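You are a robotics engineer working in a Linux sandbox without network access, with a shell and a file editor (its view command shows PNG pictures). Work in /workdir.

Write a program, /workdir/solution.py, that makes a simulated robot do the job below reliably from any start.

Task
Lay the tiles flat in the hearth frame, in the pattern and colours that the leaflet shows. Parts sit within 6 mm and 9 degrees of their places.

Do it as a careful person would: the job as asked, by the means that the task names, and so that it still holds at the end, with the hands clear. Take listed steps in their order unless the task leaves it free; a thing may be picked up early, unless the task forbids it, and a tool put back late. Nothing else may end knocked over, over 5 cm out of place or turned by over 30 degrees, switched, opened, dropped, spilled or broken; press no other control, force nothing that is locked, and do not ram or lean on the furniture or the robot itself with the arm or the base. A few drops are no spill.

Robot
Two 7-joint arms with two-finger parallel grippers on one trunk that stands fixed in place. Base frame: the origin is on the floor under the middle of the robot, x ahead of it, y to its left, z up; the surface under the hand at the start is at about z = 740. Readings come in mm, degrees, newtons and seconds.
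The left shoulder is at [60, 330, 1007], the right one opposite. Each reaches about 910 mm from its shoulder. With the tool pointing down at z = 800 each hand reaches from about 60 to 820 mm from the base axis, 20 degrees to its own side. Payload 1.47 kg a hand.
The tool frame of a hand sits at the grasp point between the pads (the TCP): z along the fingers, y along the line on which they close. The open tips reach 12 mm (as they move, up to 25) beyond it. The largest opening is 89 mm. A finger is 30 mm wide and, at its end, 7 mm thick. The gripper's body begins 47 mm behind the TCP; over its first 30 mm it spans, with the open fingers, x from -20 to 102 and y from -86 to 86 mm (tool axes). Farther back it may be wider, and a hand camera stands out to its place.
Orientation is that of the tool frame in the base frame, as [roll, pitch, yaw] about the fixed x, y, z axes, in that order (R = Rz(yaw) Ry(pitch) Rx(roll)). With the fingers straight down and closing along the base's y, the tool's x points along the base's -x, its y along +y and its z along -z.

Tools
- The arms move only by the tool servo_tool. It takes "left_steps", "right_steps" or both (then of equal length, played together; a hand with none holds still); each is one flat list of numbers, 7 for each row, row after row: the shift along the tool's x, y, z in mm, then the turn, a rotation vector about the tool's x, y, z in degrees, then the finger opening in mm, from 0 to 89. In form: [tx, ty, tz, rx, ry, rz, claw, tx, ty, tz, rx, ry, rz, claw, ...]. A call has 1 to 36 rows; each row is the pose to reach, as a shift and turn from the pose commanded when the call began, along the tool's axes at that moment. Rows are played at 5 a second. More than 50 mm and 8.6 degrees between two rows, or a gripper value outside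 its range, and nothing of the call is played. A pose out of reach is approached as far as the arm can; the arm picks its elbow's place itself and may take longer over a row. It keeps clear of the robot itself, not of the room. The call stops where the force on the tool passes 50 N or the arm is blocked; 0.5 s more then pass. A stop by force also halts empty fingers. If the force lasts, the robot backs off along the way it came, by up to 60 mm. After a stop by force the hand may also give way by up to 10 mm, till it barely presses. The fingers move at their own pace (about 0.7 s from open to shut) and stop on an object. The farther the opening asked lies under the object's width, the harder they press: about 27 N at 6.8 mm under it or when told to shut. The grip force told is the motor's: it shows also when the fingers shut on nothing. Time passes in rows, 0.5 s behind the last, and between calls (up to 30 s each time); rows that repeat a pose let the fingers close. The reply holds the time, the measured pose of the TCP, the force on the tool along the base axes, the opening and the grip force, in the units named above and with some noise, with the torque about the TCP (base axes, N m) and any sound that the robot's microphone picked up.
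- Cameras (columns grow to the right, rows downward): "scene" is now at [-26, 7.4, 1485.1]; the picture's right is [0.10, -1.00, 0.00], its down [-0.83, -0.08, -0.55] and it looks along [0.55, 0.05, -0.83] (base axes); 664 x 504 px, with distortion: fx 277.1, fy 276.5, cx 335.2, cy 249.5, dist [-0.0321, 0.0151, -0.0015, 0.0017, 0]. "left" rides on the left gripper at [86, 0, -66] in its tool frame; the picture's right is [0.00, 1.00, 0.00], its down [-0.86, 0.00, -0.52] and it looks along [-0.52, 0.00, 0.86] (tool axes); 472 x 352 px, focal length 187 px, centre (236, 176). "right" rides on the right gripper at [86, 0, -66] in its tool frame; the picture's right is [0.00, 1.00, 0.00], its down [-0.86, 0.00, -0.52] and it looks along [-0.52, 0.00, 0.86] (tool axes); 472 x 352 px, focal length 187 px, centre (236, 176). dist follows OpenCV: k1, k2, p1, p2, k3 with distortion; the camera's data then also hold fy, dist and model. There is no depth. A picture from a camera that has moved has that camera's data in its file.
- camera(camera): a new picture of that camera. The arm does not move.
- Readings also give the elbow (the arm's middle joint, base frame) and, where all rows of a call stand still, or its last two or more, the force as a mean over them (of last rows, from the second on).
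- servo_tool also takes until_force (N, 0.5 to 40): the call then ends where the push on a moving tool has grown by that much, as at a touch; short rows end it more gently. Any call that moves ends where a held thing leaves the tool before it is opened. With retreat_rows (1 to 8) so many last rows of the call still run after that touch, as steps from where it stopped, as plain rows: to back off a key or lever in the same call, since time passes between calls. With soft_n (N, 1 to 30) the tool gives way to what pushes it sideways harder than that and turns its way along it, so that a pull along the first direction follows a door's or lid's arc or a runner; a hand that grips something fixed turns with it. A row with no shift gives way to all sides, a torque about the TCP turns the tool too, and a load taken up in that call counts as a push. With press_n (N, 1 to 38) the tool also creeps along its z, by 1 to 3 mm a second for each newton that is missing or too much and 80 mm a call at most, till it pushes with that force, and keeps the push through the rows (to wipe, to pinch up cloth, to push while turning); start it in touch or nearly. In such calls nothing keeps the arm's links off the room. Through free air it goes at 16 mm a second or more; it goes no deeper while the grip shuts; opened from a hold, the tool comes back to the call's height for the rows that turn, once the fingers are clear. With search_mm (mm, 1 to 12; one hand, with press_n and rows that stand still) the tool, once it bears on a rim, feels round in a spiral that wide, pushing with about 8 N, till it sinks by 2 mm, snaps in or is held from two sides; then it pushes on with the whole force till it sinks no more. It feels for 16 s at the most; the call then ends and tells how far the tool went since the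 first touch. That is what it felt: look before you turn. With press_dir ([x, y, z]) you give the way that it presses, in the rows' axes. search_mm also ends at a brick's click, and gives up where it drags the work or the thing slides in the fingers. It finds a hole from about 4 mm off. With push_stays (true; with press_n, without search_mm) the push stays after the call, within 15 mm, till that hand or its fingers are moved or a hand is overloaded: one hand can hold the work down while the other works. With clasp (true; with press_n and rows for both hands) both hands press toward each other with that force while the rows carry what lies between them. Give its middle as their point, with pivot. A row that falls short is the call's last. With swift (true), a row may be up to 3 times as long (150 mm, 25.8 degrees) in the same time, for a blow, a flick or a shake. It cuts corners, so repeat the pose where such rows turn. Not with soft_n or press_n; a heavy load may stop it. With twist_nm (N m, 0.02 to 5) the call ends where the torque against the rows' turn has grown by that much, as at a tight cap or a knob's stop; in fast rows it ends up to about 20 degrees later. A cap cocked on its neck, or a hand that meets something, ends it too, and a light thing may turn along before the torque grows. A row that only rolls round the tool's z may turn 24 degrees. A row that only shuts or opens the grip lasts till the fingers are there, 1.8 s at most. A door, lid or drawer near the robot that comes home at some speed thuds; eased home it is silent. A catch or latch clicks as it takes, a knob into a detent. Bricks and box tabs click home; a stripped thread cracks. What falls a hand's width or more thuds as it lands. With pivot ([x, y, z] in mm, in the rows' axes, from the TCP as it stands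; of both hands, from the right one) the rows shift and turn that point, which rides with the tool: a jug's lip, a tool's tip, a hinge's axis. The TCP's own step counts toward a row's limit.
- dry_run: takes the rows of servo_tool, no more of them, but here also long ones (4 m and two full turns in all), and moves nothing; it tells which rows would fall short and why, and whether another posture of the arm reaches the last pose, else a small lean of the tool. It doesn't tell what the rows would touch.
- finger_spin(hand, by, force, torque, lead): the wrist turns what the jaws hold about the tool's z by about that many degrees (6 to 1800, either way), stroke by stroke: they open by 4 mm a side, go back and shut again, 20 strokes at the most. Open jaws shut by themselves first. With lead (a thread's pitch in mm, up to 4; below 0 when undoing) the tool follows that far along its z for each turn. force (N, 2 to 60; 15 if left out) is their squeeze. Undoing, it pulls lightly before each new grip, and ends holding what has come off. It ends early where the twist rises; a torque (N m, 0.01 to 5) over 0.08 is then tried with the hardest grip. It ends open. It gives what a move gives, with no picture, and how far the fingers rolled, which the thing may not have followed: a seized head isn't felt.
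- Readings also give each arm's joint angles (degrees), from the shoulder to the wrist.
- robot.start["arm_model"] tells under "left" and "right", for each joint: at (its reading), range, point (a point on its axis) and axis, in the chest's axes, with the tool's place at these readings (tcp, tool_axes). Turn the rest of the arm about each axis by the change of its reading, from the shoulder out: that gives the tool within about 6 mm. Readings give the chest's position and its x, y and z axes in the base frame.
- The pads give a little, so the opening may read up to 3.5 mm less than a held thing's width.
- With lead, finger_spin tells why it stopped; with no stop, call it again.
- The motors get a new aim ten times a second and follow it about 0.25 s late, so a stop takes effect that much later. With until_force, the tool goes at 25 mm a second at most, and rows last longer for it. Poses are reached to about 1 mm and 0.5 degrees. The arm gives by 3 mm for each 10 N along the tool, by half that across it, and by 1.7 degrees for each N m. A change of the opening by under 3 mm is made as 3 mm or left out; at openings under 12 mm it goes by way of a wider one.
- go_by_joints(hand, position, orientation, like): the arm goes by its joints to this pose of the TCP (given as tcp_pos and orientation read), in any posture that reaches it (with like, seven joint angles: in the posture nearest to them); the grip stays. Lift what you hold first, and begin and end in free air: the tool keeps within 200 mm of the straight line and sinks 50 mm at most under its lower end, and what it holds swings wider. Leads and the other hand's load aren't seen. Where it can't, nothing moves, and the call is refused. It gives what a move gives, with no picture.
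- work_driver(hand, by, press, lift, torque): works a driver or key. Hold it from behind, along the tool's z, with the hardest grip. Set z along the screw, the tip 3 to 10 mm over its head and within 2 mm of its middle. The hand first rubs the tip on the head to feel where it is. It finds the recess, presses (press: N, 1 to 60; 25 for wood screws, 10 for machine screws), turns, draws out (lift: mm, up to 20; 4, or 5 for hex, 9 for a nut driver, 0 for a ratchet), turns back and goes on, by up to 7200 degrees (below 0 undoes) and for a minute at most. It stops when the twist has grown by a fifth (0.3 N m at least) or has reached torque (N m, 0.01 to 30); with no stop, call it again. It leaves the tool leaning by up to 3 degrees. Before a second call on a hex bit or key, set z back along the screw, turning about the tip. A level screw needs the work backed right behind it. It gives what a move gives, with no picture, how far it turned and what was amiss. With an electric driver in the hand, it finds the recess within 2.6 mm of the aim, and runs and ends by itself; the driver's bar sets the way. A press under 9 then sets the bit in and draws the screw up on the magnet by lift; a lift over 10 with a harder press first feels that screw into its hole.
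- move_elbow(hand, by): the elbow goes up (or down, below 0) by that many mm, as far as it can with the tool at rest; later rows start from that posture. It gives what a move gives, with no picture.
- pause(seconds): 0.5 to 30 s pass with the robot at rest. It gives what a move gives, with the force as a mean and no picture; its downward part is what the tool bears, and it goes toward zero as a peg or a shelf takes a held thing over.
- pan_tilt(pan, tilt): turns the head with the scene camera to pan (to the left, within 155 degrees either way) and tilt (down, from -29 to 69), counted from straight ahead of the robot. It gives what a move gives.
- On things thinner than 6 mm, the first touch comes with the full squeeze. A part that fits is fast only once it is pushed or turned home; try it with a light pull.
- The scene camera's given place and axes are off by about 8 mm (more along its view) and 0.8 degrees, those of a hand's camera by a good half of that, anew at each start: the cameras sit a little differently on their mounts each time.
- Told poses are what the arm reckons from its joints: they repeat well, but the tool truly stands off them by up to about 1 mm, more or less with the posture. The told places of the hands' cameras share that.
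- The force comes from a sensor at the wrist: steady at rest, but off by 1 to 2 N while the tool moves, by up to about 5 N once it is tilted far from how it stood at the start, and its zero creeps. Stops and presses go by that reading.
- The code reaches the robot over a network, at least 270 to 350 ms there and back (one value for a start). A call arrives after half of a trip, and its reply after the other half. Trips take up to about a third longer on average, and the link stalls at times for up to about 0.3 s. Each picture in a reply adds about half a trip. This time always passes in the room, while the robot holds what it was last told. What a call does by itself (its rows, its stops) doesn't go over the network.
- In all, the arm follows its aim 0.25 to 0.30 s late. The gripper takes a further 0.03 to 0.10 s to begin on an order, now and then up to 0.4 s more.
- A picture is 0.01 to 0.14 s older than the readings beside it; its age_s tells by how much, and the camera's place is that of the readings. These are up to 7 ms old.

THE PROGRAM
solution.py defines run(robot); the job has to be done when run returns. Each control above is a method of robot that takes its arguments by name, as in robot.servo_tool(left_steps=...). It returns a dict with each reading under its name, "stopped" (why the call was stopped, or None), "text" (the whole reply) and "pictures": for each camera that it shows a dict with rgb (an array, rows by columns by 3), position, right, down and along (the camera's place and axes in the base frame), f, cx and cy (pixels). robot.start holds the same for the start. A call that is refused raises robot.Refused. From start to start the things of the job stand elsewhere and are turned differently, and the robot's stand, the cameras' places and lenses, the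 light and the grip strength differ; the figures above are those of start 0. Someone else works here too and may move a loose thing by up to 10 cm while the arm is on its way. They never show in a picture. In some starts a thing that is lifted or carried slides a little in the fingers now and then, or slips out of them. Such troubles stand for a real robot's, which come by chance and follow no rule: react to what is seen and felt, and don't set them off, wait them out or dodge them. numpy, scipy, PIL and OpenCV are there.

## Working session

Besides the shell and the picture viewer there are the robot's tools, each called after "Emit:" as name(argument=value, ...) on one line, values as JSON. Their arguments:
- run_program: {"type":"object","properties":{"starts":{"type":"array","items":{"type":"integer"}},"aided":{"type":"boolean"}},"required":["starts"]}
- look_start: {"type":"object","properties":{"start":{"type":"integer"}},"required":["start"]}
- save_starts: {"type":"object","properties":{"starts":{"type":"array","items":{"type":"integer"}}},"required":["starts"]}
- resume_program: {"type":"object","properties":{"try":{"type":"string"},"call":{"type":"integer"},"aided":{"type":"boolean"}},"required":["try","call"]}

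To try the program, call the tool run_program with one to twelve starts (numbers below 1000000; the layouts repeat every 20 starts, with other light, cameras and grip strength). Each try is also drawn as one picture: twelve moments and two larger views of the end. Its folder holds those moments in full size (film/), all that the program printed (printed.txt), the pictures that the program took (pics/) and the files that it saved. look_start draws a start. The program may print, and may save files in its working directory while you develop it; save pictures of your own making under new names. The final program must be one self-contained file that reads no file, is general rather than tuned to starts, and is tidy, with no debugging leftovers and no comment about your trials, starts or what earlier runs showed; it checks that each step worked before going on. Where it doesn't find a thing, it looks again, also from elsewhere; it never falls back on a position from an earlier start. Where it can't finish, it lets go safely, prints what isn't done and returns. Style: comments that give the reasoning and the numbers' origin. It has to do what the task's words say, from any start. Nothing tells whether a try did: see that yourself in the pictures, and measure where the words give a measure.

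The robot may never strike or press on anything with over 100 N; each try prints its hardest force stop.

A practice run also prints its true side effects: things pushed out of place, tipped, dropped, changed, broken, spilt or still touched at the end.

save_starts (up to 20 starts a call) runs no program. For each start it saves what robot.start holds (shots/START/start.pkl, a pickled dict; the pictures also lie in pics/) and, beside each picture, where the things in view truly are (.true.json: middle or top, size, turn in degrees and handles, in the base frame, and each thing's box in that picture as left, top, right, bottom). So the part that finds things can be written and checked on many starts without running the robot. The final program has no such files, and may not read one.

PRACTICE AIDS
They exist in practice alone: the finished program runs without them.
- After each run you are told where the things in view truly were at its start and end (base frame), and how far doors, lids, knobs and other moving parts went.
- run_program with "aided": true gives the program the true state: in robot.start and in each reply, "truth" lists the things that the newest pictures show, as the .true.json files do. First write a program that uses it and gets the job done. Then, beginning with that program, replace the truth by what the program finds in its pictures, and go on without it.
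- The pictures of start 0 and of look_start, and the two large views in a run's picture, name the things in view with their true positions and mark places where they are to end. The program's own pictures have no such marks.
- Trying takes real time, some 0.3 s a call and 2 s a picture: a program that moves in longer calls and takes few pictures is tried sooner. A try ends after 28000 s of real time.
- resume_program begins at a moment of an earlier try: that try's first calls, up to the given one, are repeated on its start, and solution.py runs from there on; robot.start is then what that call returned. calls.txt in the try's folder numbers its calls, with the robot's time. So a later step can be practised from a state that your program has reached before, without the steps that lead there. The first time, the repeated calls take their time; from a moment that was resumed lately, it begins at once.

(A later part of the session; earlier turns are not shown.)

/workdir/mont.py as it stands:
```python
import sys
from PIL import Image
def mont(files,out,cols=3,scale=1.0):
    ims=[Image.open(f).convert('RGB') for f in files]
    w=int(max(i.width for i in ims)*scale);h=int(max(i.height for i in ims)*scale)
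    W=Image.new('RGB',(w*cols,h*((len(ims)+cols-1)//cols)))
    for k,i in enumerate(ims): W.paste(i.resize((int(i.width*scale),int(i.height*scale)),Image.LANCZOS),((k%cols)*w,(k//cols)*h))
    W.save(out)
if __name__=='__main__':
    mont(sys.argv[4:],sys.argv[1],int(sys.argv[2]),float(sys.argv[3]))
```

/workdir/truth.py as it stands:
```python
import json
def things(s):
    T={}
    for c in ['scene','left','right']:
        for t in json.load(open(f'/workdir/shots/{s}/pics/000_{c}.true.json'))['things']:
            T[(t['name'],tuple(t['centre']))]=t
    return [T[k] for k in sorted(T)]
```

View /workdir/v/a.png

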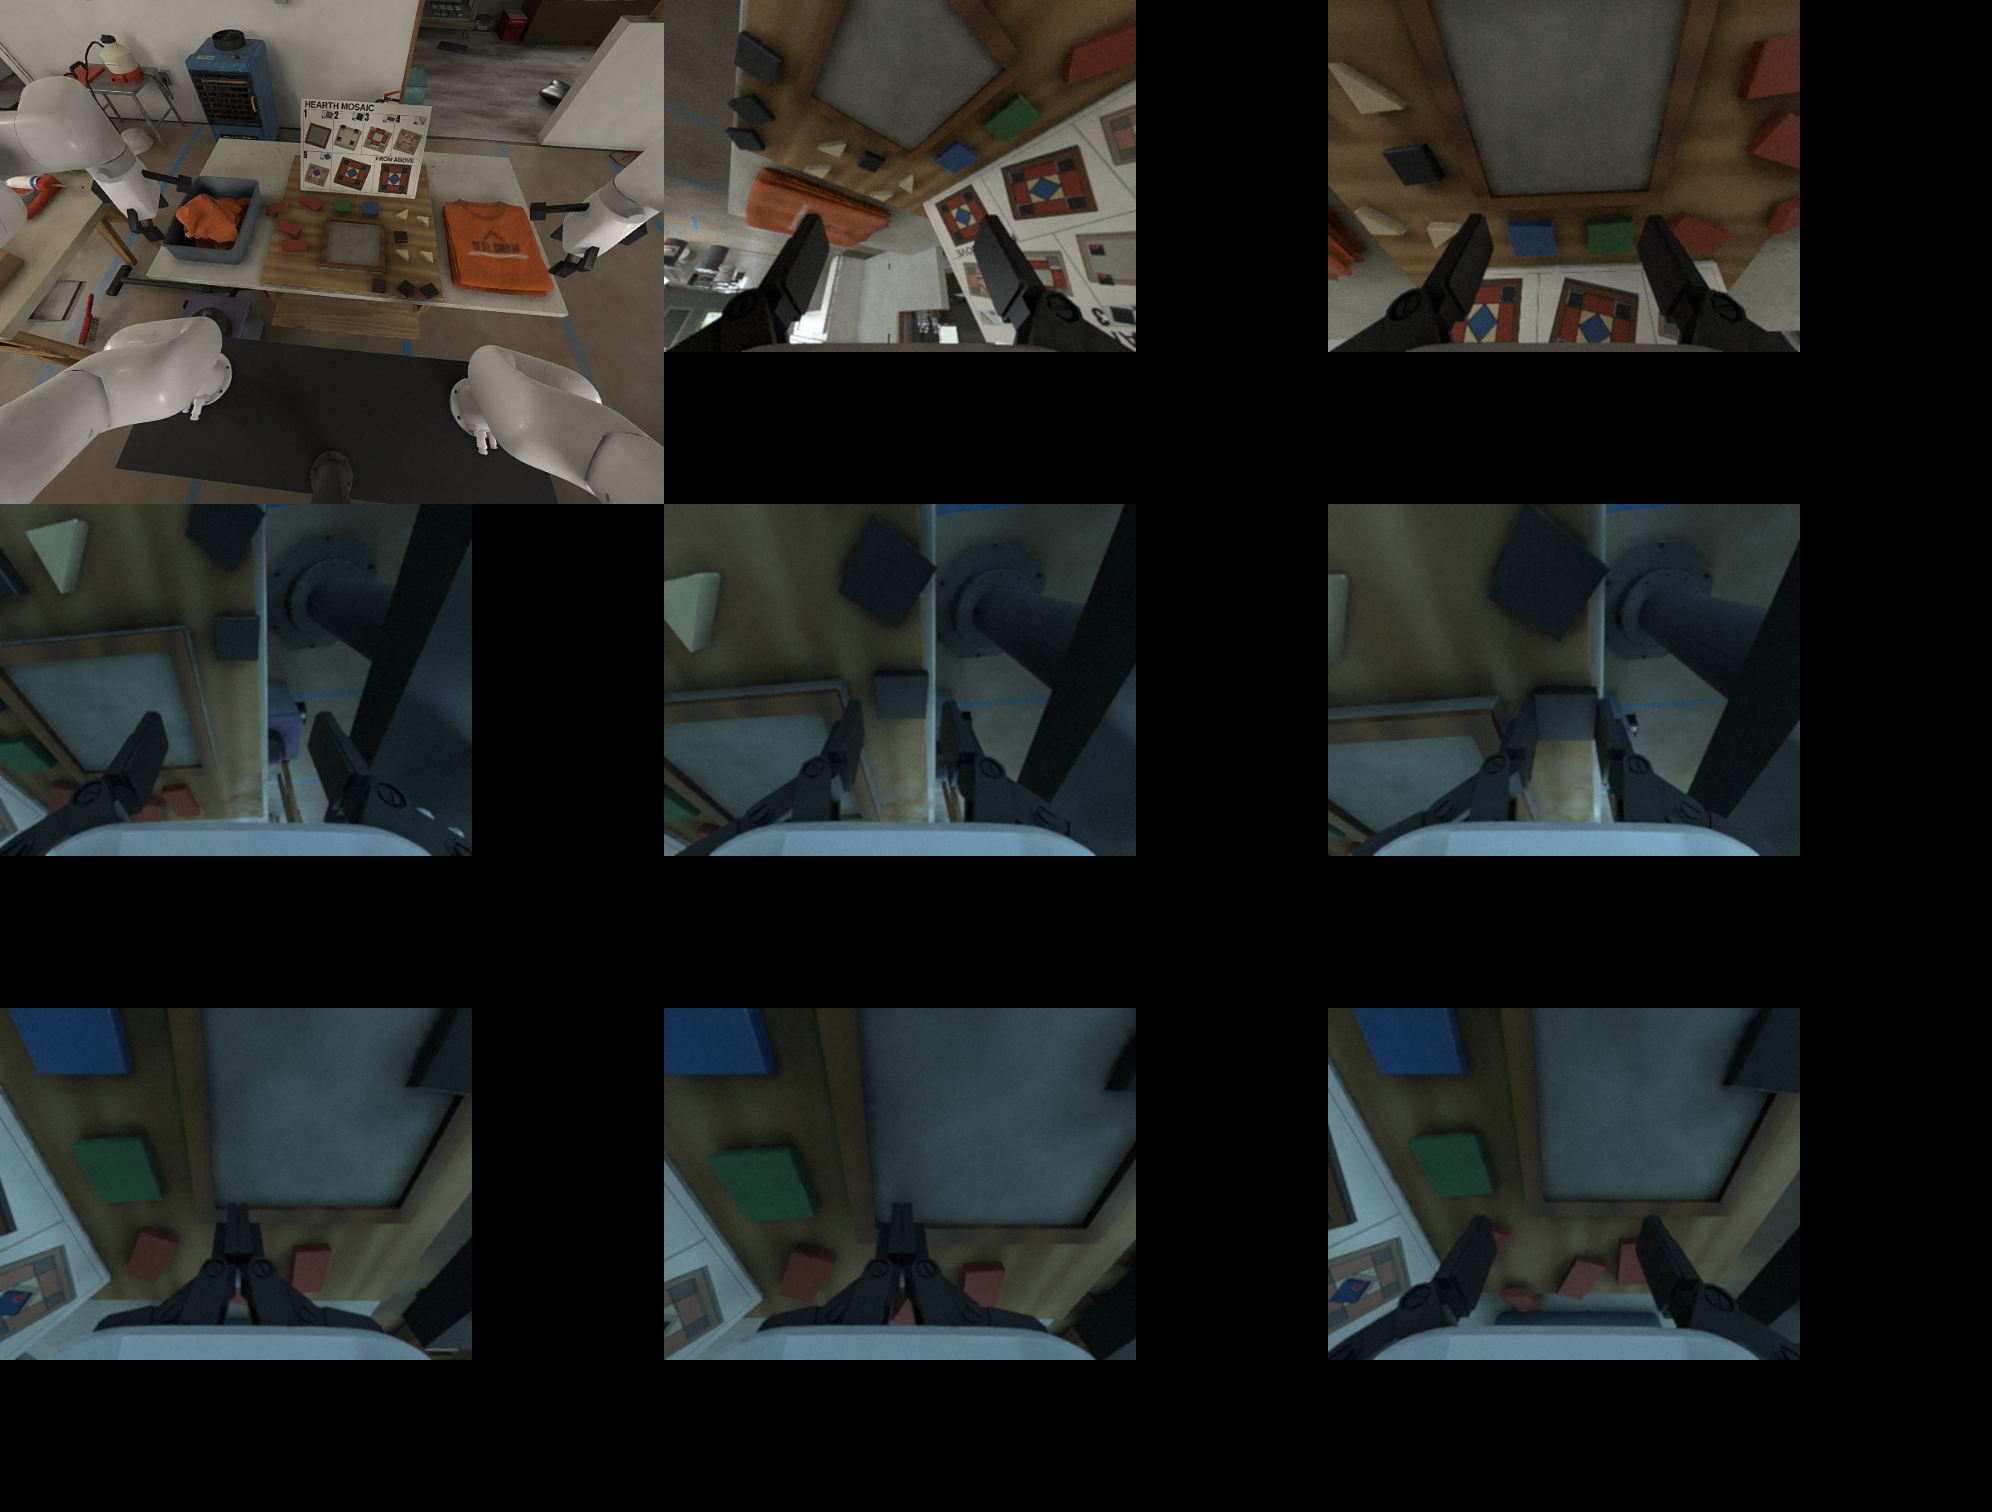

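```bash
cd /workdir && cat > t4.py <<'E'
import pickle,numpy as np
from truth import things
d=pickle.load(open('shots/0/start.pkl','rb'))
m=d['arm_model']['left']
print(type(m), m if not isinstance(m,dict) else {k:v for k,v in m.items()})
for s in range(20):
    T=things(s);F=[t for t in T if t['name']=='hearth frame'];F=np.array(F[0]['centre'][:2]) if F else np.array([390,40.])
    o=[]
    for t in T:
        if 'tile' in t['name'] and 'spare' not in t['name']:
            c=np.array(t['centre'][:2]);dl=np.linalg.norm(c-[60,330]);dr=np.linalg.norm(c-[60,-330])
            if dl>670: o.append(f"{t['name'][0]}{dl:.0f}/{dr:.0f}")
            if t['tilt']: o.append(f"[T{(c-F).round().astype(int)} y{t['yaw']} t{t['tilt']} z{t['centre'][2]}]")
    print(s,F,'R-slots',[int(np.linalg.norm(F+[a,b]-[60,-330])) for a,b in((-61,-61),(0,0),(61,61))],*o)
print([t for t in things(0) if 'tile' not in t['name']])
E
python3 t4.py; python3 - <<'E'
import pickle,cv2
log=pickle.load(open('/workdir/runs/003_start0/log.pkl','rb'))
import numpy as np
ims=[list(r['pictures'].values())[0]['rgb'] for t,r in log if t in('over','leaf1','leaf2','leaf3','leaf4','bin')]
im=np.vstack([np.hstack(ims[:3]),np.hstack(ims[3:])]);cv2.imwrite('/workdir/v/a.png',im[...,::-1])
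for t,r in log[1:6]: p=list(r['pictures'].values())[0];print(t,p['position'],p['along'],p['right'])
E
```

```text
<class 'dict'> {'at': [24.91, 4.89, 12.61, 102.2, -1.14, 73.03, -142.23], 'range': [[-175.0, 175.0], [-116.0, 118.0], [-175.0, 175.0], [-3.0, 181.0], [-175.0, 175.0], [-95.0, 178.0], [-175.0, 175.0]], 'point': [[60.0, 330.0, 0.0], [60.0, 330.0, 0.0], [82.7, 319.5, 291.9], [124.1, 287.6, 287.6], [401.8, 74.2, 261.7], [401.8, 74.2, 261.7], [461.9, 27.6, 164.7]], 'axis': [[0.0, 0.0, -1.0], [0.4212, 0.907, 0.0], [-0.0773, 0.0359, -0.9964], [0.6082, 0.7935, -0.0186], [-0.7558, 0.5862, 0.2918], [0.6129, 0.7901, 0.0004], [-0.0002, -0.0003, 1.0]], 'slides': [False, False, False, False, False, False, False], 'tcp': [461.9, 27.6, 14.9], 'tool_axes': [[-1.0, 0.0005, -0.0002], [0.0005, 1.0, 0.0003], [0.0002, 0.0003, -1.0]]}
0 [490. -10.] R-slots [450, 536, 621] c707/649 [T[128 279] y-80.0 t14 z756.0] s685/504 t697/413 t790/556 t765/601
1 [440.  90.] R-slots [480, 566, 652] [T[106 276] y41.0 t16 z757.0]
2 [390. 140.] R-slots [489, 574, 659] [T[146 280] y46.0 t14 z756.0]
3 [490. 140.] R-slots [550, 637, 723] t690/599 t708/698
4 [540. 140.] R-slots [585, 671, 758] c688/757 s671/578 t690/676 t754/688
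5 [490. -10.] R-slots [450, 536, 621] c707/649 [T[ 20 284] y103.0 t12 z755.0] s740/484 s685/504 t697/413 t739/605 t790/587
6 [390. 140.] R-slots [489, 574, 659]
7 [490.  90.] R-slots [514, 601, 687] [T[ 72 279] y178.0 t25 z755.0] t675/609 t766/625
8 [390. -10.] R-slots [373, 459, 545] [T[-29 277] y-92.0 t16 z757.0] [T[ 85 276] y-11.0 t23 z756.0] s681/386 t724/457 t689/489
9 [440.  90.] R-slots [480, 566, 652] s736/598 t684/533
10 [440. 190.] R-slots [558, 644, 729] [T[-78 282] y24.0 t16 z755.0]
11 [440.  90.] R-slots [480, 566, 652] [T[ -2 284] y141.0 t13 z755.0] t684/533 t684/597
12 [540. -10.] R-slots [492, 576, 661] c745/679 [T[ -3 282] y148.0 t15 z755.0] o676/796 s739/549 s845/683 t727/462 t670/482 t825/605 t776/621
13 [540. -10.] R-slots [492, 576, 661] c761/706 s710/530 s773/533 t727/462 t825/605 t776/621
14 [490.  90.] R-slots [514, 601, 687] [T[ 95 280] y-8.0 t21 z755.0] t685/545 t691/663
15 [490. -10.] R-slots [450, 536, 621] c707/649 [T[ 40 277] y180.0 t30 z755.0] [T[143 282] y-52.0 t13 z756.0] s735/493 t697/413 t790/556 t738/573
16 [390.  40.] R-slots [409, 495, 581] [T[-37 278] y2.0 t26 z755.0] t686/470
17 [490.  40.] R-slots [481, 567, 653] c672/674 [T[ 18 281] y180.0 t25 z754.0] s699/572 t755/566 t765/650
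18 [490. 140.] R-slots [550, 637, 723] t690/599 t679/696
19 [390.  40.] R-slots [409, 495, 581] [T[133 282] y51.0 t13 z756.0] s742/539 t686/470
[{'name': 'folded orange t-shirt', 'centre': [551.0, -458.0, 769.0], 'size': [286.0, 372.0, 20.0], 'yaw': -89.0, 'tilt': 0, 'foot_top_z': [760.0, 779.0], 'box': [87, 97, 250, 241]}, {'name': 'hearth frame', 'centre': [490.0, -10.0, 761.0], 'size': [196.0, 196.0, 19.0], 'yaw': -90.0, 'tilt': 0, 'foot_top_z': [752.0, 771.0], 'box': [340, 110, 472, 203]}, {'name': 'tiling board', 'centre': [625.0, -10.0, 746.0], 'size': [540.0, 590.0, 12.0], 'yaw': -90.0, 'tilt': 0, 'foot_top_z': [740.0, 752.0], 'box': [256, 69, 472, 278]}]
over [ 403.9   -9.  1066.2] [ 5.178e-01  3.000e-04 -8.555e-01] [-0.003   1.     -0.0014]
leaf1 [ 537.8   43.7 1049.6] [ 0.1675  0.0024 -0.9859] [0.0026 1.     0.0028]
leaf2 [ 536.1   39.2 1050. ] [ 0.1696  0.0011 -0.9856] [0.0023 1.     0.0015]
leaf3 [555.3  40.3 992.1] [ 0.1712 -0.0012 -0.9852] [-0.0015  1.     -0.0015]
leaf4 [555.2 160.2 991.8] [ 1.714e-01 -8.000e-04 -9.852e-01] [-0.0018  1.     -0.001 ]
```

View /workdir/v/a.png

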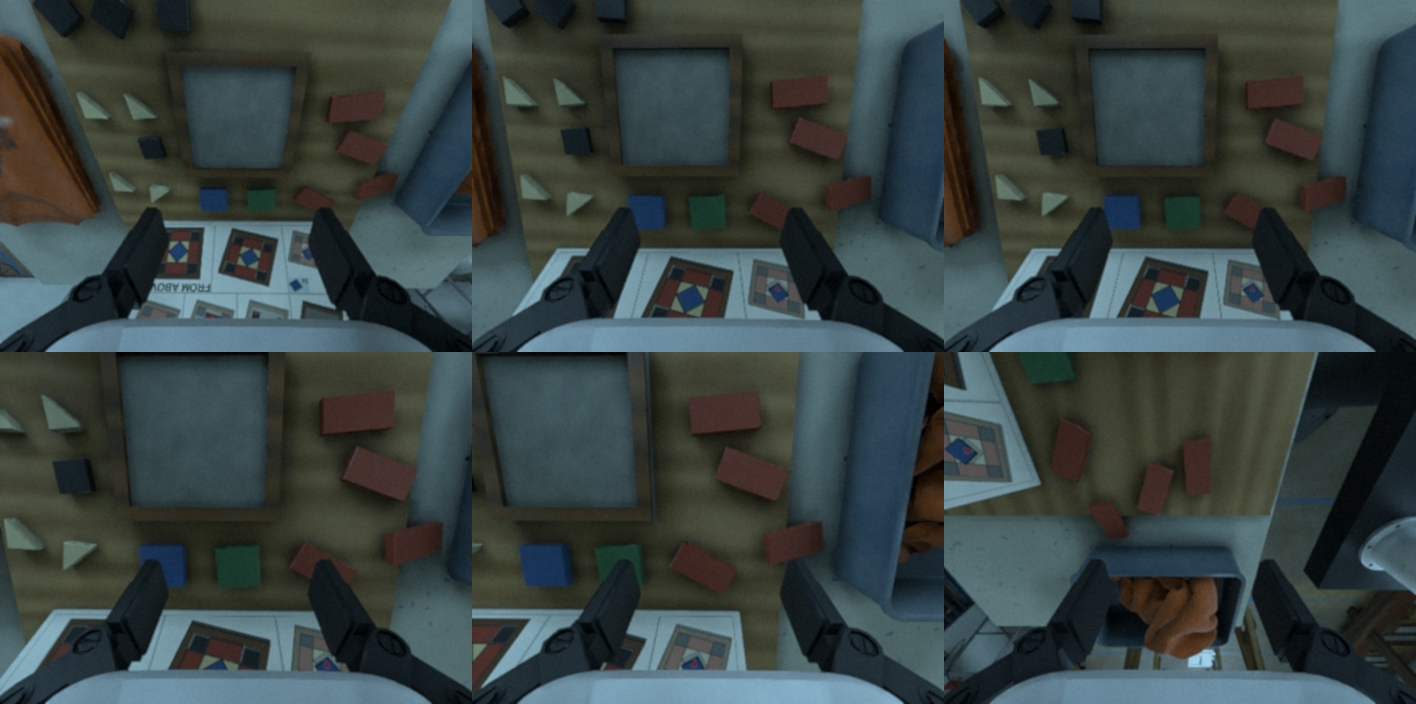

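```bash
cd /workdir && cat > t5.py <<'E'
import pickle,numpy as np,cv2
log=pickle.load(open('runs/005_start0/log.pkl','rb'))
p=log[0][1]['pictures']['scene'];print({k:v for k,v in p.items() if k!='rgb'})
M=np.array([p['right'],p['down'],p['along']]);C=p['position']
def ray(u,v): return M.T@[(u-p['cx'])/p['f'],(v-p['cy'])/p['f'],1]
for b,t in (((302,191),(301,98)),((421,197),(433,107))):
    r=ray(*b);B=C+r*(752-C[2])/r[2];print('bottom',B.round());r=ray(*t)
    print([ (C+r*(z-C[2])/r[2]).round() for z in (900,950,1000,1050)])
rb=[C+ray(*b)*(752-C[2])/ray(*b)[2] for b in((302,191),(421,197))];w=np.linalg.norm(rb[0]-rb[1])
for z in range(850,1100,25):
    a=[C+ray(*b)*(z-C[2])/ray(*b)[2] for b in((301,98),(433,107))];print(z,round(w),np.linalg.norm(a[0]-a[1]).round(),a[0].round())
E
python3 t5.py; grep -c . runs/005_start0/printed.txt; grep -n "left the tool" runs/005_start0/printed.txt | cut -c1-260; grep -n "left the tool" runs/00[67]*/printed.txt | cut -c1-300; cat solution.py | sed -n 1,200p | tail -45
```

```text
{'position': array([ -26. ,    7.4, 1485.1]), 'right': array([ 0.0959, -0.9954,  0.    ]), 'down': array([-0.8295, -0.0799, -0.5528]), 'along': array([ 0.5502,  0.053 , -0.8333]), 'f': 277.1, 'cx': 335.2, 'cy': 249.5, 'fy': 276.5, 'dist': array([-0.0321,  0.0151, -0.0015,  0.0017,  0.    ]), 'model': 'radial', 'age_s': 0.053}
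bottom [704. 201. 752.]
[array([1067.,  249.,  900.]), array([973., 229., 950.]), array([ 880.,  208., 1000.]), array([ 787.,  187., 1050.])]
bottom [ 716. -234.  752.]
[array([1051., -267.,  900.]), array([ 959., -243.,  950.]), array([ 867., -220., 1000.]), array([ 775., -196., 1050.])]
850 435 560.0 [1160.  270.  850.]
875 435 538.0 [1113.  260.  875.]
900 435 516.0 [1067.  249.  900.]
925 435 494.0 [1020.  239.  925.]
950 435 472.0 [973. 229. 950.]
975 435 450.0 [927. 218. 975.]
1000 435 428.0 [ 880.  208. 1000.]
1025 435 406.0 [ 833.  198. 1025.]
1050 435 384.0 [ 787.  187. 1050.]
1075 435 362.0 [ 740.  177. 1075.]
408
74:move left [490. -10. 830.] -95.0 -> [482.5 -14.6 829.7] [179.7, -0.2, -95.2] F [0.4, 0.1, 0.0] gap 0.0 20.8 q [3.4, 30.2, 40.0, 108.2, -24.3, 50.6, -39.8] stopped in row 5 (left hand): the held thing left the tool; the comman 97.9 []
104:move right [ 535. -163.  830.] 95.0 -> [ 534.3 -162.7  830.4] [179.9, 0.1, 95.0] F [-0.4, 0.2, 0.1] gap 0.0 22.1 q [-21.6, 22.7, 43.3, 119.0, -21.7, 46.2, -60.3] stopped in row 4 (right hand): the held thing left the tool; the comma 157.4 []
118:move right [ 350. -172.  830.] 141.0 -> [ 350.2 -172.3  830.3] [179.9, -0.1, 141.1] F [-0.4, 0.2, -0.1] gap 0.0 21.4 q [-27.8, -23.0, 59.3, 154.4, 30.4, 41.9, -135.2] stopped in row 4 (right hand): the held thing left the tool; the comma 184.4 []
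200:move left [428.5 -10.  830. ] -90.0 -> [428.5  -9.3 829.9] [180.0, -0.3, -89.9] F [0.0, 0.4, 0.1] gap 0.0 3.0 q [1.7, 22.2, 42.9, 119.6, -20.8, 45.5, -32.6] stopped in row 4 (left hand): the held thing left the tool; the comman 305.4 []
275:move right [520.6  20.6 830. ] 135.0 -> [509.8  10.3 831. ] [-179.8, 0.0, 106.1] F [0.1, 0.0, 0.4] gap 0.0 21.7 q [-111.9, -32.2, 144.2, 103.2, 23.3, 52.3, -84.2] stopped in row 8 (right hand): the held thing left the tool; the comma 369.5 []
288:move right [490. -10. 830.] -137.0 -> [490.  -10.4 829.3] [-179.6, 0.3, -136.8] F [0.4, 0.7, 0.3] gap 0.0 21.8 q [-82.8, -54.9, 104.5, 107.7, 58.5, 67.8, 137.1] stopped in row 8 (right hand): the held thing left the tool; the comma 399.7 []
runs/006_start0/printed.txt:30:move left [490. -10. 830.] -90.0 -> [489.9 -10.  830.2] [180.0, 0.1, -90.0] F [0.2, 0.2, 0.0] gap 0.0 21.4 q [14.3, 26.8, 26.7, 108.1, -15.7, 48.8, -41.1] stopped in row 2 (left hand): the held thing left the tool; the comman 101.0 []
def run(robot):
    try: job(robot)
    finally: pickle.dump(LOG,open('log.pkl','wb'))


def job(robot):
    def snap(c,tag):
        r=robot.camera(camera=c); LOG.append((tag,r)); return r
    L=Arm(robot,'left'); R=Arm(robot,'right')
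    for A in (R,L):
        p=[330,430*A.sg,1020]; az=A.az(p); yaw=az-90*A.sg
        r=robot.go_by_joints(hand=A.side,position=p,orientation=[180,0,yaw],like=[-20,-30,0,130,0,70,-90])
        A.take(r); A.p=A.mp.copy(); A.R=A.mR.copy()
    T=snap('scene','scene')['truth']; T=T+[t for t in robot.start['truth'] if t['centre'] not in [u['centre'] for u in T]]
    F=np.array([t for t in T if t['name']=='hearth frame'][0]['centre'][:2])
    A=L
    A.move([*F,950],270)
    for name,w,G in (('square tile',39,F+[-40,35]),('triangle tile',26.6,F+[35,-35])):
      t=min([t for t in T if t['name']==name and not t['tilt']],key=lambda t:np.linalg.norm(t['centre'][:2]-F))
      def gp(t):
        c=np.array(t['centre'][:2]); y=t['yaw']
        if name[0]=='t': c=c+unit(y+45)*13.3; y+=135
        return c,270+wrap(y-270,180)
      for k in range(10):
        depth=[6,11.5][k%2]
        c,py=gp(t)
        A.move([*(c-unit(py)*30),850],py,gap=89)
        T=snap(A.side,'far')['truth']; t=min([u for u in T if u['name']==name],key=lambda u:np.linalg.norm(u['centre'][:2]-c))
        c,py=gp(t); top=t['foot_top_z'][1]
        A.move([*c,820],py,gap=w+12,hold=2)
        z=top-depth+tip(w)
        A.move([*c,z],step=5,until_force=6)
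        A.move([*c,z],gap=0,hold=2); t0=A.r['time']
        res='kept'
        for q,y in (([*c,830],py),([*G,830],270),([*(G+[10,-10]),830],330),([*G,830],270)):
            r=A.move(q,y)
            if r['stopped']: res='LOST'; break
        if res=='kept':
            snap(A.side,'held')
            A.move([*G,765+13-depth+tip(w)+8]); r=A.move([*G,785],step=2,until_force=2)
            res+=' touch %.1f'%(r['left_tcp_pos'][2]-(778-depth+tip(w)))
            A.move(A.p,gap=w+10,hold=2)
        A.move([*A.p[:2],850],gap=89)
        T=snap(A.side,'after')['truth']; t=min([u for u in T if u['name']==name],key=lambda u:np.linalg.norm(u['centre'][:2]-A.p[:2]))
        print(name,k,depth,res,t0,(gp(t)[0]-G).round(1),t['yaw'],t['tilt'])
```

```bash
cd /workdir && mkdir -p parts && cat > parts/a_arm.py <<'E'
import numpy as np, cv2, pickle
from scipy.spatial.transform import Rotation

def wrap(angle, period=360):
    return (angle + period / 2) % period - period / 2
def unit(angle):
    return np.array([np.cos(np.radians(angle)), np.sin(np.radians(angle))])
def bearing(v):
    return float(np.degrees(np.arctan2(v[1], v[0])))
def turn(vector):
    return Rotation.from_rotvec(vector, degrees=True).as_matrix()
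def tip(gap):
    return np.sqrt(55 ** 2 - (gap / 2 - 9) ** 2) - 29.8
UP = np.array([0., 0., 1.])
def tool_axes(yaw, tilt=(0, 0)):
    return turn([*tilt, 0]) @ turn(yaw * UP) @ np.diag([1., -1., -1.])
class Arm:
    def __init__(self, robot, side):
        self.robot, self.side = robot, side
        self.sign = 1 if side == 'left' else -1
        self.shoulder = np.array([60, 330 * self.sign, 1007.])
        self.opening = 89
        self.read(robot.start)
    def read(self, reply):
        get = lambda name: reply[self.side + '_' + name]
        self.p = np.array(get('tcp_pos'), float)
        self.R = Rotation.from_euler('xyz', get('orientation'), degrees=True).as_matrix()
        self.gap, self.force = get('finger_gap'), np.array(get('wrist_force'))
        axis = np.cross(-UP, self.R[:, 2])
        self.tilt = axis[:2] / max(np.linalg.norm(axis), 1e-9) * np.degrees(np.arccos(min(1, -self.R[2, 2])))
        wrist = self.azimuth(self.p) + self.sign * get('joint angles')[6]
        self.yaw = wrist + wrap(bearing((turn([*-self.tilt, 0]) @ self.R)[:, 0]) - wrist)
        self.reply=reply
    def azimuth(self, p):
        return bearing(np.asarray(p)[:2] - self.shoulder[:2])
    def move(self, p=None, yaw=None, tilt=None, gap=None, step=35, hold=1, **guard):
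        p = self.p if p is None else np.array(p, float)
        yaw = self.yaw if yaw is None else self.azimuth(p) + wrap(yaw - self.azimuth(p))
        tilt = self.tilt if tilt is None else np.array(tilt, float)
        self.opening = self.opening if gap is None else gap
        a, b = np.r_[self.p, self.yaw, self.tilt], np.r_[p, yaw, tilt]
        n = int(np.ceil(max(1, np.linalg.norm((b - a)[:3]) / step, np.linalg.norm((b - a)[3:]) / 7.5)))
        way = [a + (b - a) * i / n for i in [*range(1, n + 1), *[n] * hold]]
        p0,R0=self.p,self.R
        while way:
            rows = []
            for q in way[:36]:
                R=tool_axes(q[3], q[4:])
                rows += [*R0.T @ (q[:3] - p0), *Rotation.from_matrix(R0.T @ R).as_rotvec(degrees=True), self.opening]
            p0,R0=q[:3],R
            way = way[36:]
            reply = self.robot.servo_tool(**{self.side + '_steps': [float(x) for x in rows]}, **guard)
            self.read(reply)
            if reply['stopped']: break
        print('  mv',b.round(1),'->',self.p,round(self.yaw,1),self.tilt.round(1),'F',self.force,'gap',self.gap,(reply['stopped'] or '')[:60])
        return reply['stopped']
E
cat parts/a_arm.py > solution.py; cat >> solution.py <<'E'
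def run(robot):
    A=Arm(robot,'left');B=Arm(robot,'right')
    for H in (B,A):
        p=[330,430*H.sign,1020]
        H.read(robot.go_by_joints(hand=H.side,position=p,orientation=[180,0,H.azimuth(p)-90*H.sign],like=[-20,-30,0,130,0,70,-90]))
    T=robot.camera(camera='scene')['truth']
    F=np.array([t for t in T if t['name']=='hearth frame'][0]['centre'][:2])
    def see(name,near):
        T=robot.camera(camera='left')['truth']
        t=min([u for u in T if u['name']==name],key=lambda u:np.linalg.norm(u['centre'][:2]-near))
        f=[u for u in T if u['name']=='hearth frame']
        print('SEE',name,t['centre'],t['yaw'],t['tilt'],[(u['centre'],u['yaw']) for u in f])
        c=np.array(t['centre'][:2],float);y=t['yaw']
        if name[0]=='t': c=c+unit(y+45)*13.3;y+=135
        return c,270+wrap(y-270,180),t['foot_top_z'][1]
    A.move([*F,950],270,(0,0))
    for name,w,G in (('square tile',39,F+[-35,35]),('triangle tile',26.6,F+[35,-35])):
        c,y,top=see(name,F+[0,60])
        def drag(c,y,top,d,rot,gap,N):
            print('DRAG',name,d,rot,gap,N)
            if name[0]=='t': c=c-unit(y+90)*0
            A.move([*c,830],y,(0,0),gap=gap,hold=3); A.move([*c,top+tip(gap)+5])
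            A.move([*c,top+tip(gap)-4],step=2,hold=0,until_force=2)
            A.move(A.p,hold=3,press_n=N)
            A.move([*(c+d),A.p[2]],y+rot,step=3,hold=1,press_n=N)
            A.move([*A.p[:2],850],gap=89)
            o=see(name,c); print('   moved',(o[0]-c).round(1),round(wrap(o[1]-y,90),1)); return o
        c,y,top=drag(c,y,top,np.array([10,0]),0,0,5)
        c,y,top=drag(c,y,top,np.array([-10,0]),20,14,8)
        A.move([*c,820],y,gap=w+12,hold=2); z=top-6+tip(w)
        A.move([*c,z],step=5,until_force=6); A.move([*c,z],gap=0,hold=2); A.move([*c,830]); A.move([*G,830],270)
        A.move([*G,771+tip(w)+12]);A.move([*G,771+tip(w)+6]);A.move(gap=w+8,hold=2);A.move([*G,850],gap=89)
        c,y,top=see(name,G); print('   dropped 6mm, off',c-G,y)
        c,y,top=drag(c,y,top,np.array([10,0]),0,0,5)
        c,y,top=drag(c,y,top,np.array([0,-10]),0,0,3)
        c,y,top=drag(c,y,top,np.array([-10,10]),30,14,8)
        c,y,top=drag(c,y,top,np.array([0,0]),-30,0,6)
        c,y,top=drag(c,y,top,(G-F)*.95+(F+0-c)+(G-F)*.95,0,0,4)
E
```

```text
(no output)
```

Emit:
run_program(starts=[6], aided=true)

```text
start 6: the program crashed; ended at 6 s after 3 calls; force stops 0; side effects: none; picture: runs/008_start6/film.png
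truly, at the start (base frame, mm): square tile middle [329.0, 0.0, 758.0], turned -101.0 degrees; oblong tile middle [278.0, 351.0, 758.0], turned -88.0 degrees; triangle tile middle [331.0, -83.0, 758.0], turned 72.0 degrees; square tile middle [248.0, -95.0, 758.0], turned 23.0 degrees; oblong tile middle [365.0, 325.0, 758.0], turned -85.0 degrees; triangle tile middle [251.0, 141.0, 758.0], turned 80.0 degrees; square tile middle [435.0, -13.0, 758.0], turned -85.0 degrees; oblong tile middle [440.0, 325.0, 758.0], turned -92.0 degrees; triangle tile middle [559.0, 8.0, 758.0], turned -134.0 degrees; square tile middle [266.0, -24.0, 758.0], turned 79.0 degrees; oblong tile middle [538.0, 366.0, 758.0], turned -85.0 degrees; triangle tile middle [508.0, -89.0, 758.0], turned -94.0 degrees; centre tile middle [550.0, 90.0, 758.0], turned -90.0 degrees; hearth frame middle [390.0, 140.0, 761.0], turned -90.0 degrees; folded orange t-shirt middle [451.0, -307.0, 769.0], turned -89.0 degrees; spare tile middle [550.0, 190.0, 758.0], turned -86.0 degrees
truly, at the end (base frame, mm): square tile middle [329.0, 0.0, 758.0], turned -101.0 degrees; oblong tile middle [278.0, 351.0, 758.0], turned -88.0 degrees; triangle tile middle [331.0, -83.0, 758.0], turned 72.0 degrees; square tile middle [248.0, -95.0, 758.0], turned 23.0 degrees; oblong tile middle [365.0, 325.0, 758.0], turned -85.0 degrees; triangle tile middle [251.0, 141.0, 758.0], turned 80.0 degrees; square tile middle [435.0, -13.0, 758.0], turned -85.0 degrees; oblong tile middle [440.0, 325.0, 758.0], turned -92.0 degrees; triangle tile middle [559.0, 8.0, 758.0], turned -134.0 degrees; square tile middle [266.0, -24.0, 758.0], turned 79.0 degrees; oblong tile middle [538.0, 366.0, 758.0], turned -85.0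 degrees; triangle tile middle [508.0, -89.0, 758.0], turned -94.0 degrees; centre tile middle [550.0, 90.0, 758.0], turned -90.0 degrees; orange t-shirt middle [408.0, 587.0, 788.0], its own corners (two of the hem, then the upper outer ends) [[416.0, 493.0, 747.0], [389.0, 597.0, 746.0], [537.0, 506.0, 756.0], [348.0, 518.0, 745.0]], the middle of its top edge [440.0, 697.0, 749.0], 12% lying open; folded orange t-shirt middle [451.0, -307.0, 769.0], turned -89.0 degrees; laundry tote middle [430.0, 595.0, 782.0], turned -90.0 degrees
Traceback (most recent call last):
  File "solution.py", line 63, in run
    F=np.array([t for t in T if t['name']=='hearth frame'][0]['centre'][:2])
               ~~~~~~~~~~~~~~~~~~~~~~~~~~~~~~~~~~~~~~~~~~~^^^
IndexError: list index out of range
```

```bash
cd /workdir && ls runs/008_start6/pics; sed -i "s/T=robot.camera(camera='scene')\['truth'\]/T=robot.camera(camera='scene')['truth']+robot.start['truth']/" solution.py; python3 mont.py v/a.png 1 1.5 $(ls runs/008_start6/pics/*scene.png | tail -1)
```

```text
000_left.json
000_left.png
000_right.json
000_right.png
000_scene.json
000_scene.png
004_scene.json
004_scene.png
```

View /workdir/v/a.png

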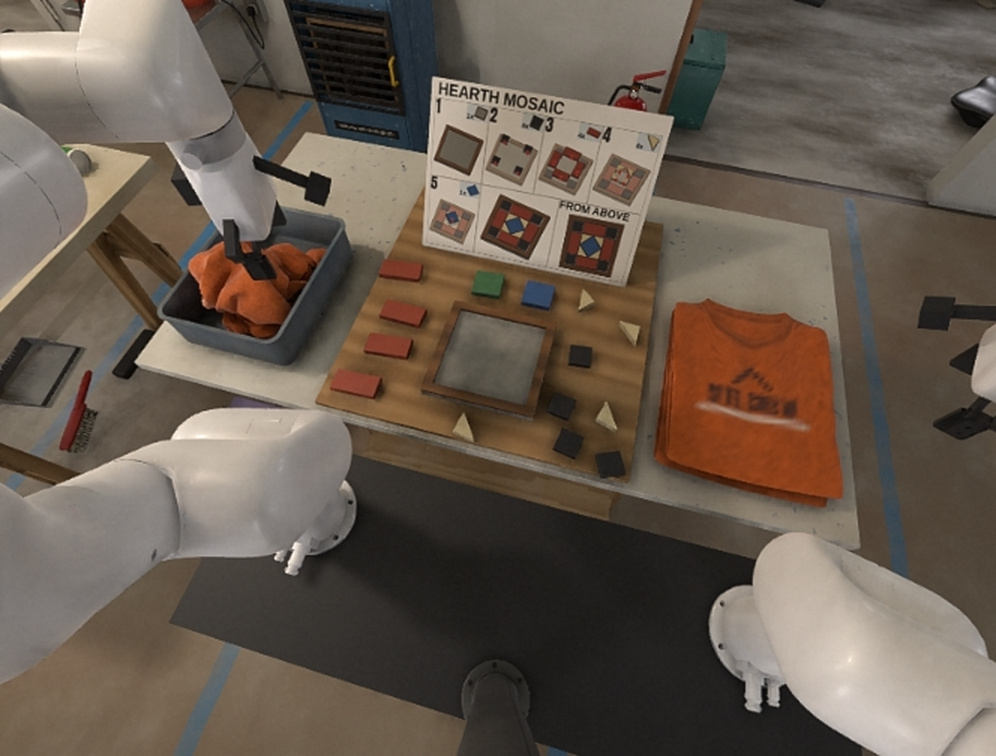

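Emit:
run_program(starts=[6], aided=true)

```text
start 6: the program ran to its end; ended at 203 s after 124 calls; force stops 0; side effects: none; picture: runs/009_start6/film.png
truly, at the start (base frame, mm): square tile middle [329.0, 0.0, 758.0], turned -101.0 degrees; oblong tile middle [278.0, 351.0, 758.0], turned -88.0 degrees; triangle tile middle [331.0, -83.0, 758.0], turned 72.0 degrees; square tile middle [248.0, -95.0, 758.0], turned 23.0 degrees; oblong tile middle [365.0, 325.0, 758.0], turned -85.0 degrees; triangle tile middle [251.0, 141.0, 758.0], turned 80.0 degrees; square tile middle [435.0, -13.0, 758.0], turned -85.0 degrees; oblong tile middle [440.0, 325.0, 758.0], turned -92.0 degrees; triangle tile middle [559.0, 8.0, 758.0], turned -134.0 degrees; square tile middle [266.0, -24.0, 758.0], turned 79.0 degrees; oblong tile middle [538.0, 366.0, 758.0], turned -85.0 degrees; triangle tile middle [508.0, -89.0, 758.0], turned -94.0 degrees; centre tile middle [550.0, 90.0, 758.0], turned -90.0 degrees; hearth frame middle [390.0, 140.0, 761.0], turned -90.0 degrees; folded orange t-shirt middle [451.0, -307.0, 769.0], turned -89.0 degrees; spare tile middle [550.0, 190.0, 758.0], turned -86.0 degrees
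truly, at the end (base frame, mm): square tile middle [349.0, 185.0, 771.0], turned -78.0 degrees; oblong tile middle [278.0, 351.0, 758.0], turned -88.0 degrees; triangle tile middle [332.0, -83.0, 758.0], turned 72.0 degrees; square tile middle [248.0, -95.0, 758.0], turned 23.0 degrees; oblong tile middle [365.0, 325.0, 758.0], turned -85.0 degrees; triangle tile middle [456.0, 95.0, 771.0], turned 153.0 degrees; square tile middle [435.0, -13.0, 758.0], turned -85.0 degrees; oblong tile middle [440.0, 325.0, 758.0], turned -92.0 degrees; triangle tile middle [559.0, 8.0, 758.0], turned -134.0 degrees; square tile middle [266.0, -24.0, 758.0], turned 79.0 degrees; oblong tile middle [538.0, 366.0, 758.0], turned -85.0 degrees; triangle tile middle [508.0, -89.0, 758.0], turned -94.0 degrees; centre tile middle [550.0, 90.0, 758.0], turned -90.0 degrees; hearth frame middle [390.0, 140.0, 761.0], turned -90.0 degrees; tiling board middle [525.0, 140.0, 746.0], turned -90.0 degrees; spare tile middle [550.0, 190.0, 758.0], turned -86.0 degrees
1.2  96.3 802.8] -90.0 [-0.   0.1] F [-3.6  1.8  9.4] gap 14.0 
  mv [ 4.207e+02  1.060e+02  8.028e+02 -6.000e+01 -0.000e+00  1.000e-01] -> [424.  103.3 803. ] -60.1 [-0.1 -0.4] F [ 2.8 -2.3  6.3] gap 13.6 
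  mv [ 4.240e+02  1.033e+02  8.500e+02 -6.010e+01 -1.000e-01 -4.000e-01] -> [420.5 105.4 844.8] -60.1 [0.3 0.2] F [ 0.1  0.  -0.2] gap 88.3 
SEE triangle tile [441.0, 111.0, 771.0] 154.0 0 [([390.0, 140.0, 761.0], -90.0)]
   moved [-2.3 10.7] 19.0
DRAG triangle tile [0 0] -30 0 6
  mv [428.4 106.7 830.  -71.    0.    0. ] -> [428.4 106.4 829.5] -70.9 [-0.1  0.1] F [ 0.5 -0.1  0. ] gap 0.0 
  mv [ 4.284e+02  1.067e+02  8.075e+02 -7.090e+01 -1.000e-01  1.000e-01] -> [428.6 106.9 807.5] -70.8 [-0.1  0.1] F [ 0.1 -0.2  0.5] gap 0.0 
  mv [ 4.284e+02  1.067e+02  7.985e+02 -7.080e+01 -1.000e-01  1.000e-01] -> [428.7 106.7 801.9] -70.8 [-0.1  0.1] F [ 0.1 -0.1  0.5] gap 0.0 stopped in row 5 (left hand): the force on the tool changed 
  mv [ 4.287e+02  1.067e+02  8.019e+02 -7.080e+01 -1.000e-01  1.000e-01] -> [428.8 106.7 801.9] -70.8 [-0.1 -0. ] F [-1.5  0.7  4.8] gap 0.0 
  mv [ 4.284e+02  1.067e+02  8.019e+02 -1.010e+02 -1.000e-01 -0.000e+00] -> [428.5 106.3 801.9] -101.1 [-0.1 -0.3] F [-1.7 -0.6  7.3] gap 0.0 
  mv [ 4.285e+02  1.063e+02  8.500e+02 -1.011e+02 -1.000e-01 -3.000e-01] -> [427.6 107.1 847.7] -101.2 [-0.3 -0.4] F [0.3 0.  0. ] gap 88.8 
SEE triangle tile [441.0, 111.0, 771.0] 154.0 0 [([390.0, 140.0, 761.0], -90.0)]
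   moved [0. 0.] 0.0
DRAG triangle tile [ 28.07539706 -33.16994355] 0 0 4
  mv [428.4 106.7 830.  -71.    0.    0. ] -> [429.2 106.4 829.7] -71.0 [0.1 0.3] F [0.2 0.1 0. ] gap 0.0 
  mv [ 4.284e+02  1.067e+02  8.075e+02 -7.100e+01  1.000e-01  3.000e-01] -> [428.4 106.5 808.2] -71.0 [0.1 0.3] F [0.5 0.1 0.2] gap 0.0 
  mv [ 4.284e+02  1.067e+02  7.985e+02 -7.100e+01  1.000e-01  3.000e-01] -> [428.  106.7 802.2] -71.0 [0.1 0.3] F [ 0.5 -0.2  0.9] gap 0.0 stopped in row 5 (left hand): the force on the tool changed 
  mv [ 4.280e+02  1.067e+02  8.022e+02 -7.100e+01  1.000e-01  3.000e-01] -> [428.2 106.5 802.1] -71.0 [0.  0.2] F [-1.2  0.9  5. ] gap 0.0 
  mv [ 4.565e+02  7.350e+01  8.021e+02 -7.100e+01  0.000e+00  2.000e-01] -> [456.8  74.3 802.3] -71.0 [0.2 0.3] F [-1.9  2.1  5.7] gap 0.0 
  mv [ 4.568e+02  7.430e+01  8.500e+02 -7.100e+01  2.000e-01  3.000e-01] -> [456.6  74.4 848.6] -71.0 [-0.1  0.2] F [ 0.3 -0.2 -0.2] gap 88.8 
SEE triangle tile [456.0, 95.0, 771.0] 153.0 0 [([390.0, 140.0, 761.0], -90.0)]
   moved [ 14.9 -15.8] -1.0
```

```bash
cd /workdir && grep -v "  mv" runs/009_start6/printed.txt | cut -c1-120; grep "  mv" runs/009_start6/printed.txt | sed 's/.*->//' | sed -n 2,14p
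```

```text
SEE square tile [329.0, 0.0, 758.0] -101.0 0 [([390.0, 140.0, 761.0], -90.0)]
DRAG square tile [10  0] 0 0 5
SEE square tile [331.0, 2.0, 758.0] -100.0 0 [([390.0, 140.0, 761.0], -90.0)]
   moved [2. 2.] 1.0
DRAG square tile [-10   0] 20 14 8
SEE square tile [324.0, 1.0, 758.0] -88.0 0 [([390.0, 140.0, 761.0], -90.0)]
   moved [-7. -1.] 12.0
SEE square tile [355.0, 175.0, 771.0] -90.0 0 [([390.0, 140.0, 761.0], -90.0)]
   dropped 6mm, off [0. 0.] 270.0
DRAG square tile [10  0] 0 0 5
SEE square tile [358.0, 175.0, 771.0] -90.0 0 [([390.0, 140.0, 761.0], -90.0)]
   moved [3. 0.] 0.0
DRAG square tile [  0 -10] 0 0 3
SEE square tile [358.0, 173.0, 771.0] -90.0 0 [([390.0, 140.0, 761.0], -90.0)]
   moved [ 0. -2.] 0.0
DRAG square tile [-10  10] 30 14 8
SEE square tile [355.0, 179.0, 771.0] -77.0 0 [([390.0, 140.0, 761.0], -90.0)]
   moved [-3.  6.] 13.0
DRAG square tile [0 0] -30 0 6
SEE square tile [355.0, 179.0, 771.0] -77.0 0 [([390.0, 140.0, 761.0], -90.0)]
   moved [0. 0.] 0.0
DRAG square tile [-31.5  27.5] 0 0 4
SEE square tile [349.0, 185.0, 771.0] -78.0 0 [([390.0, 140.0, 761.0], -90.0)]
   moved [-6.  6.] -1.0
SEE triangle tile [251.0, 141.0, 758.0] 80.0 0 [([390.0, 140.0, 761.0], -90.0)]
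DRAG triangle tile [10  0] 0 0 5
SEE triangle tile [260.0, 140.0, 758.0] 80.0 0 [([390.0, 140.0, 761.0], -90.0)]
   moved [ 9. -1.] 0.0
DRAG triangle tile [-10   0] 20 14 8
SEE triangle tile [254.0, 143.0, 758.0] 96.0 0 [([390.0, 140.0, 761.0], -90.0)]
   moved [-8.7  0.5] 16.0
SEE triangle tile [436.0, 104.0, 771.0] 135.0 0 [([390.0, 140.0, 761.0], -90.0)]
   dropped 6mm, off [-2.3 -1. ] 270.0
DRAG triangle tile [10  0] 0 0 5
SEE triangle tile [444.0, 104.0, 771.0] 135.0 0 [([390.0, 140.0, 761.0], -90.0)]
   moved [8. 0.] 0.0
DRAG triangle tile [  0 -10] 0 0 3
SEE triangle tile [444.0, 96.0, 771.0] 135.0 0 [([390.0, 140.0, 761.0], -90.0)]
   moved [ 0. -8.] 0.0
DRAG triangle tile [-10  10] 30 14 8
SEE triangle tile [441.0, 111.0, 771.0] 154.0 0 [([390.0, 140.0, 761.0], -90.0)]
   moved [-2.3 10.7] 19.0
DRAG triangle tile [0 0] -30 0 6
SEE triangle tile [441.0, 111.0, 771.0] 154.0 0 [([390.0, 140.0, 761.0], -90.0)]
   moved [0. 0.] 0.0
DRAG triangle tile [ 28.07539706 -33.16994355] 0 0 4
SEE triangle tile [456.0, 95.0, 771.0] 153.0 0 [([390.0, 140.0, 761.0], -90.0)]
   moved [ 14.9 -15.8] -1.0
 [ 3.295e+02 -2.000e-01  8.299e+02] -100.9 [-0.3 -0.1] F [ 0.4 -0.2 -0.1] gap 0.0 
 [329.3   0.  794.6] -100.9 [-0.3 -0.1] F [ 0.2 -0.2  0.3] gap 0.0 
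 [329.4   0.  789.2] -100.9 [-0.2 -0.1] F [0.3 0.1 0.4] gap 0.0 stopped in row 5 (left hand): the force on the tool changed 
 [329.4   0.  789.1] -100.9 [-0.1 -0.2] F [-1.   1.6  5.3] gap 0.0 
 [ 3.381e+02 -6.000e-01  7.892e+02] -101.0 [-0.2 -0.2] F [-2.1  0.   4.9] gap 0.0 
 [3.387e+02 5.000e-01 8.476e+02] -101.0 [-0.1 -0.2] F [0.5 0.  0.1] gap 88.8 
 [330.7   1.7 830.1] -100.1 [ 0.2 -0.1] F [ 0.5 -0.7  0. ] gap 14.4 
 [330.7   1.9 794.8] -100.1 [ 0.2 -0. ] F [-0.1  0.   0.1] gap 14.4 
 [331.7   1.9 790.1] -100.1 [ 0.1 -0. ] F [0.  0.  0.4] gap 14.4 stopped in row 5 (left hand): the force on the tool changed 
 [331.9   1.6 790. ] -100.1 [ 0.1 -0.1] F [-0.2  1.6  6.9] gap 14.4 
 [322.6   0.8 789.8] -80.1 [-0.1 -0.6] F [2.8 0.5 7.5] gap 14.8 
 [321.1   1.8 846.6] -80.0 [-0.1 -0. ] F [ 0.1  0.  -0.3] gap 88.3 
 [323.8   1.6 819.6] -88.0 [0.1 0. ] F [ 0.4 -0.1  0.4] gap 50.4 
```

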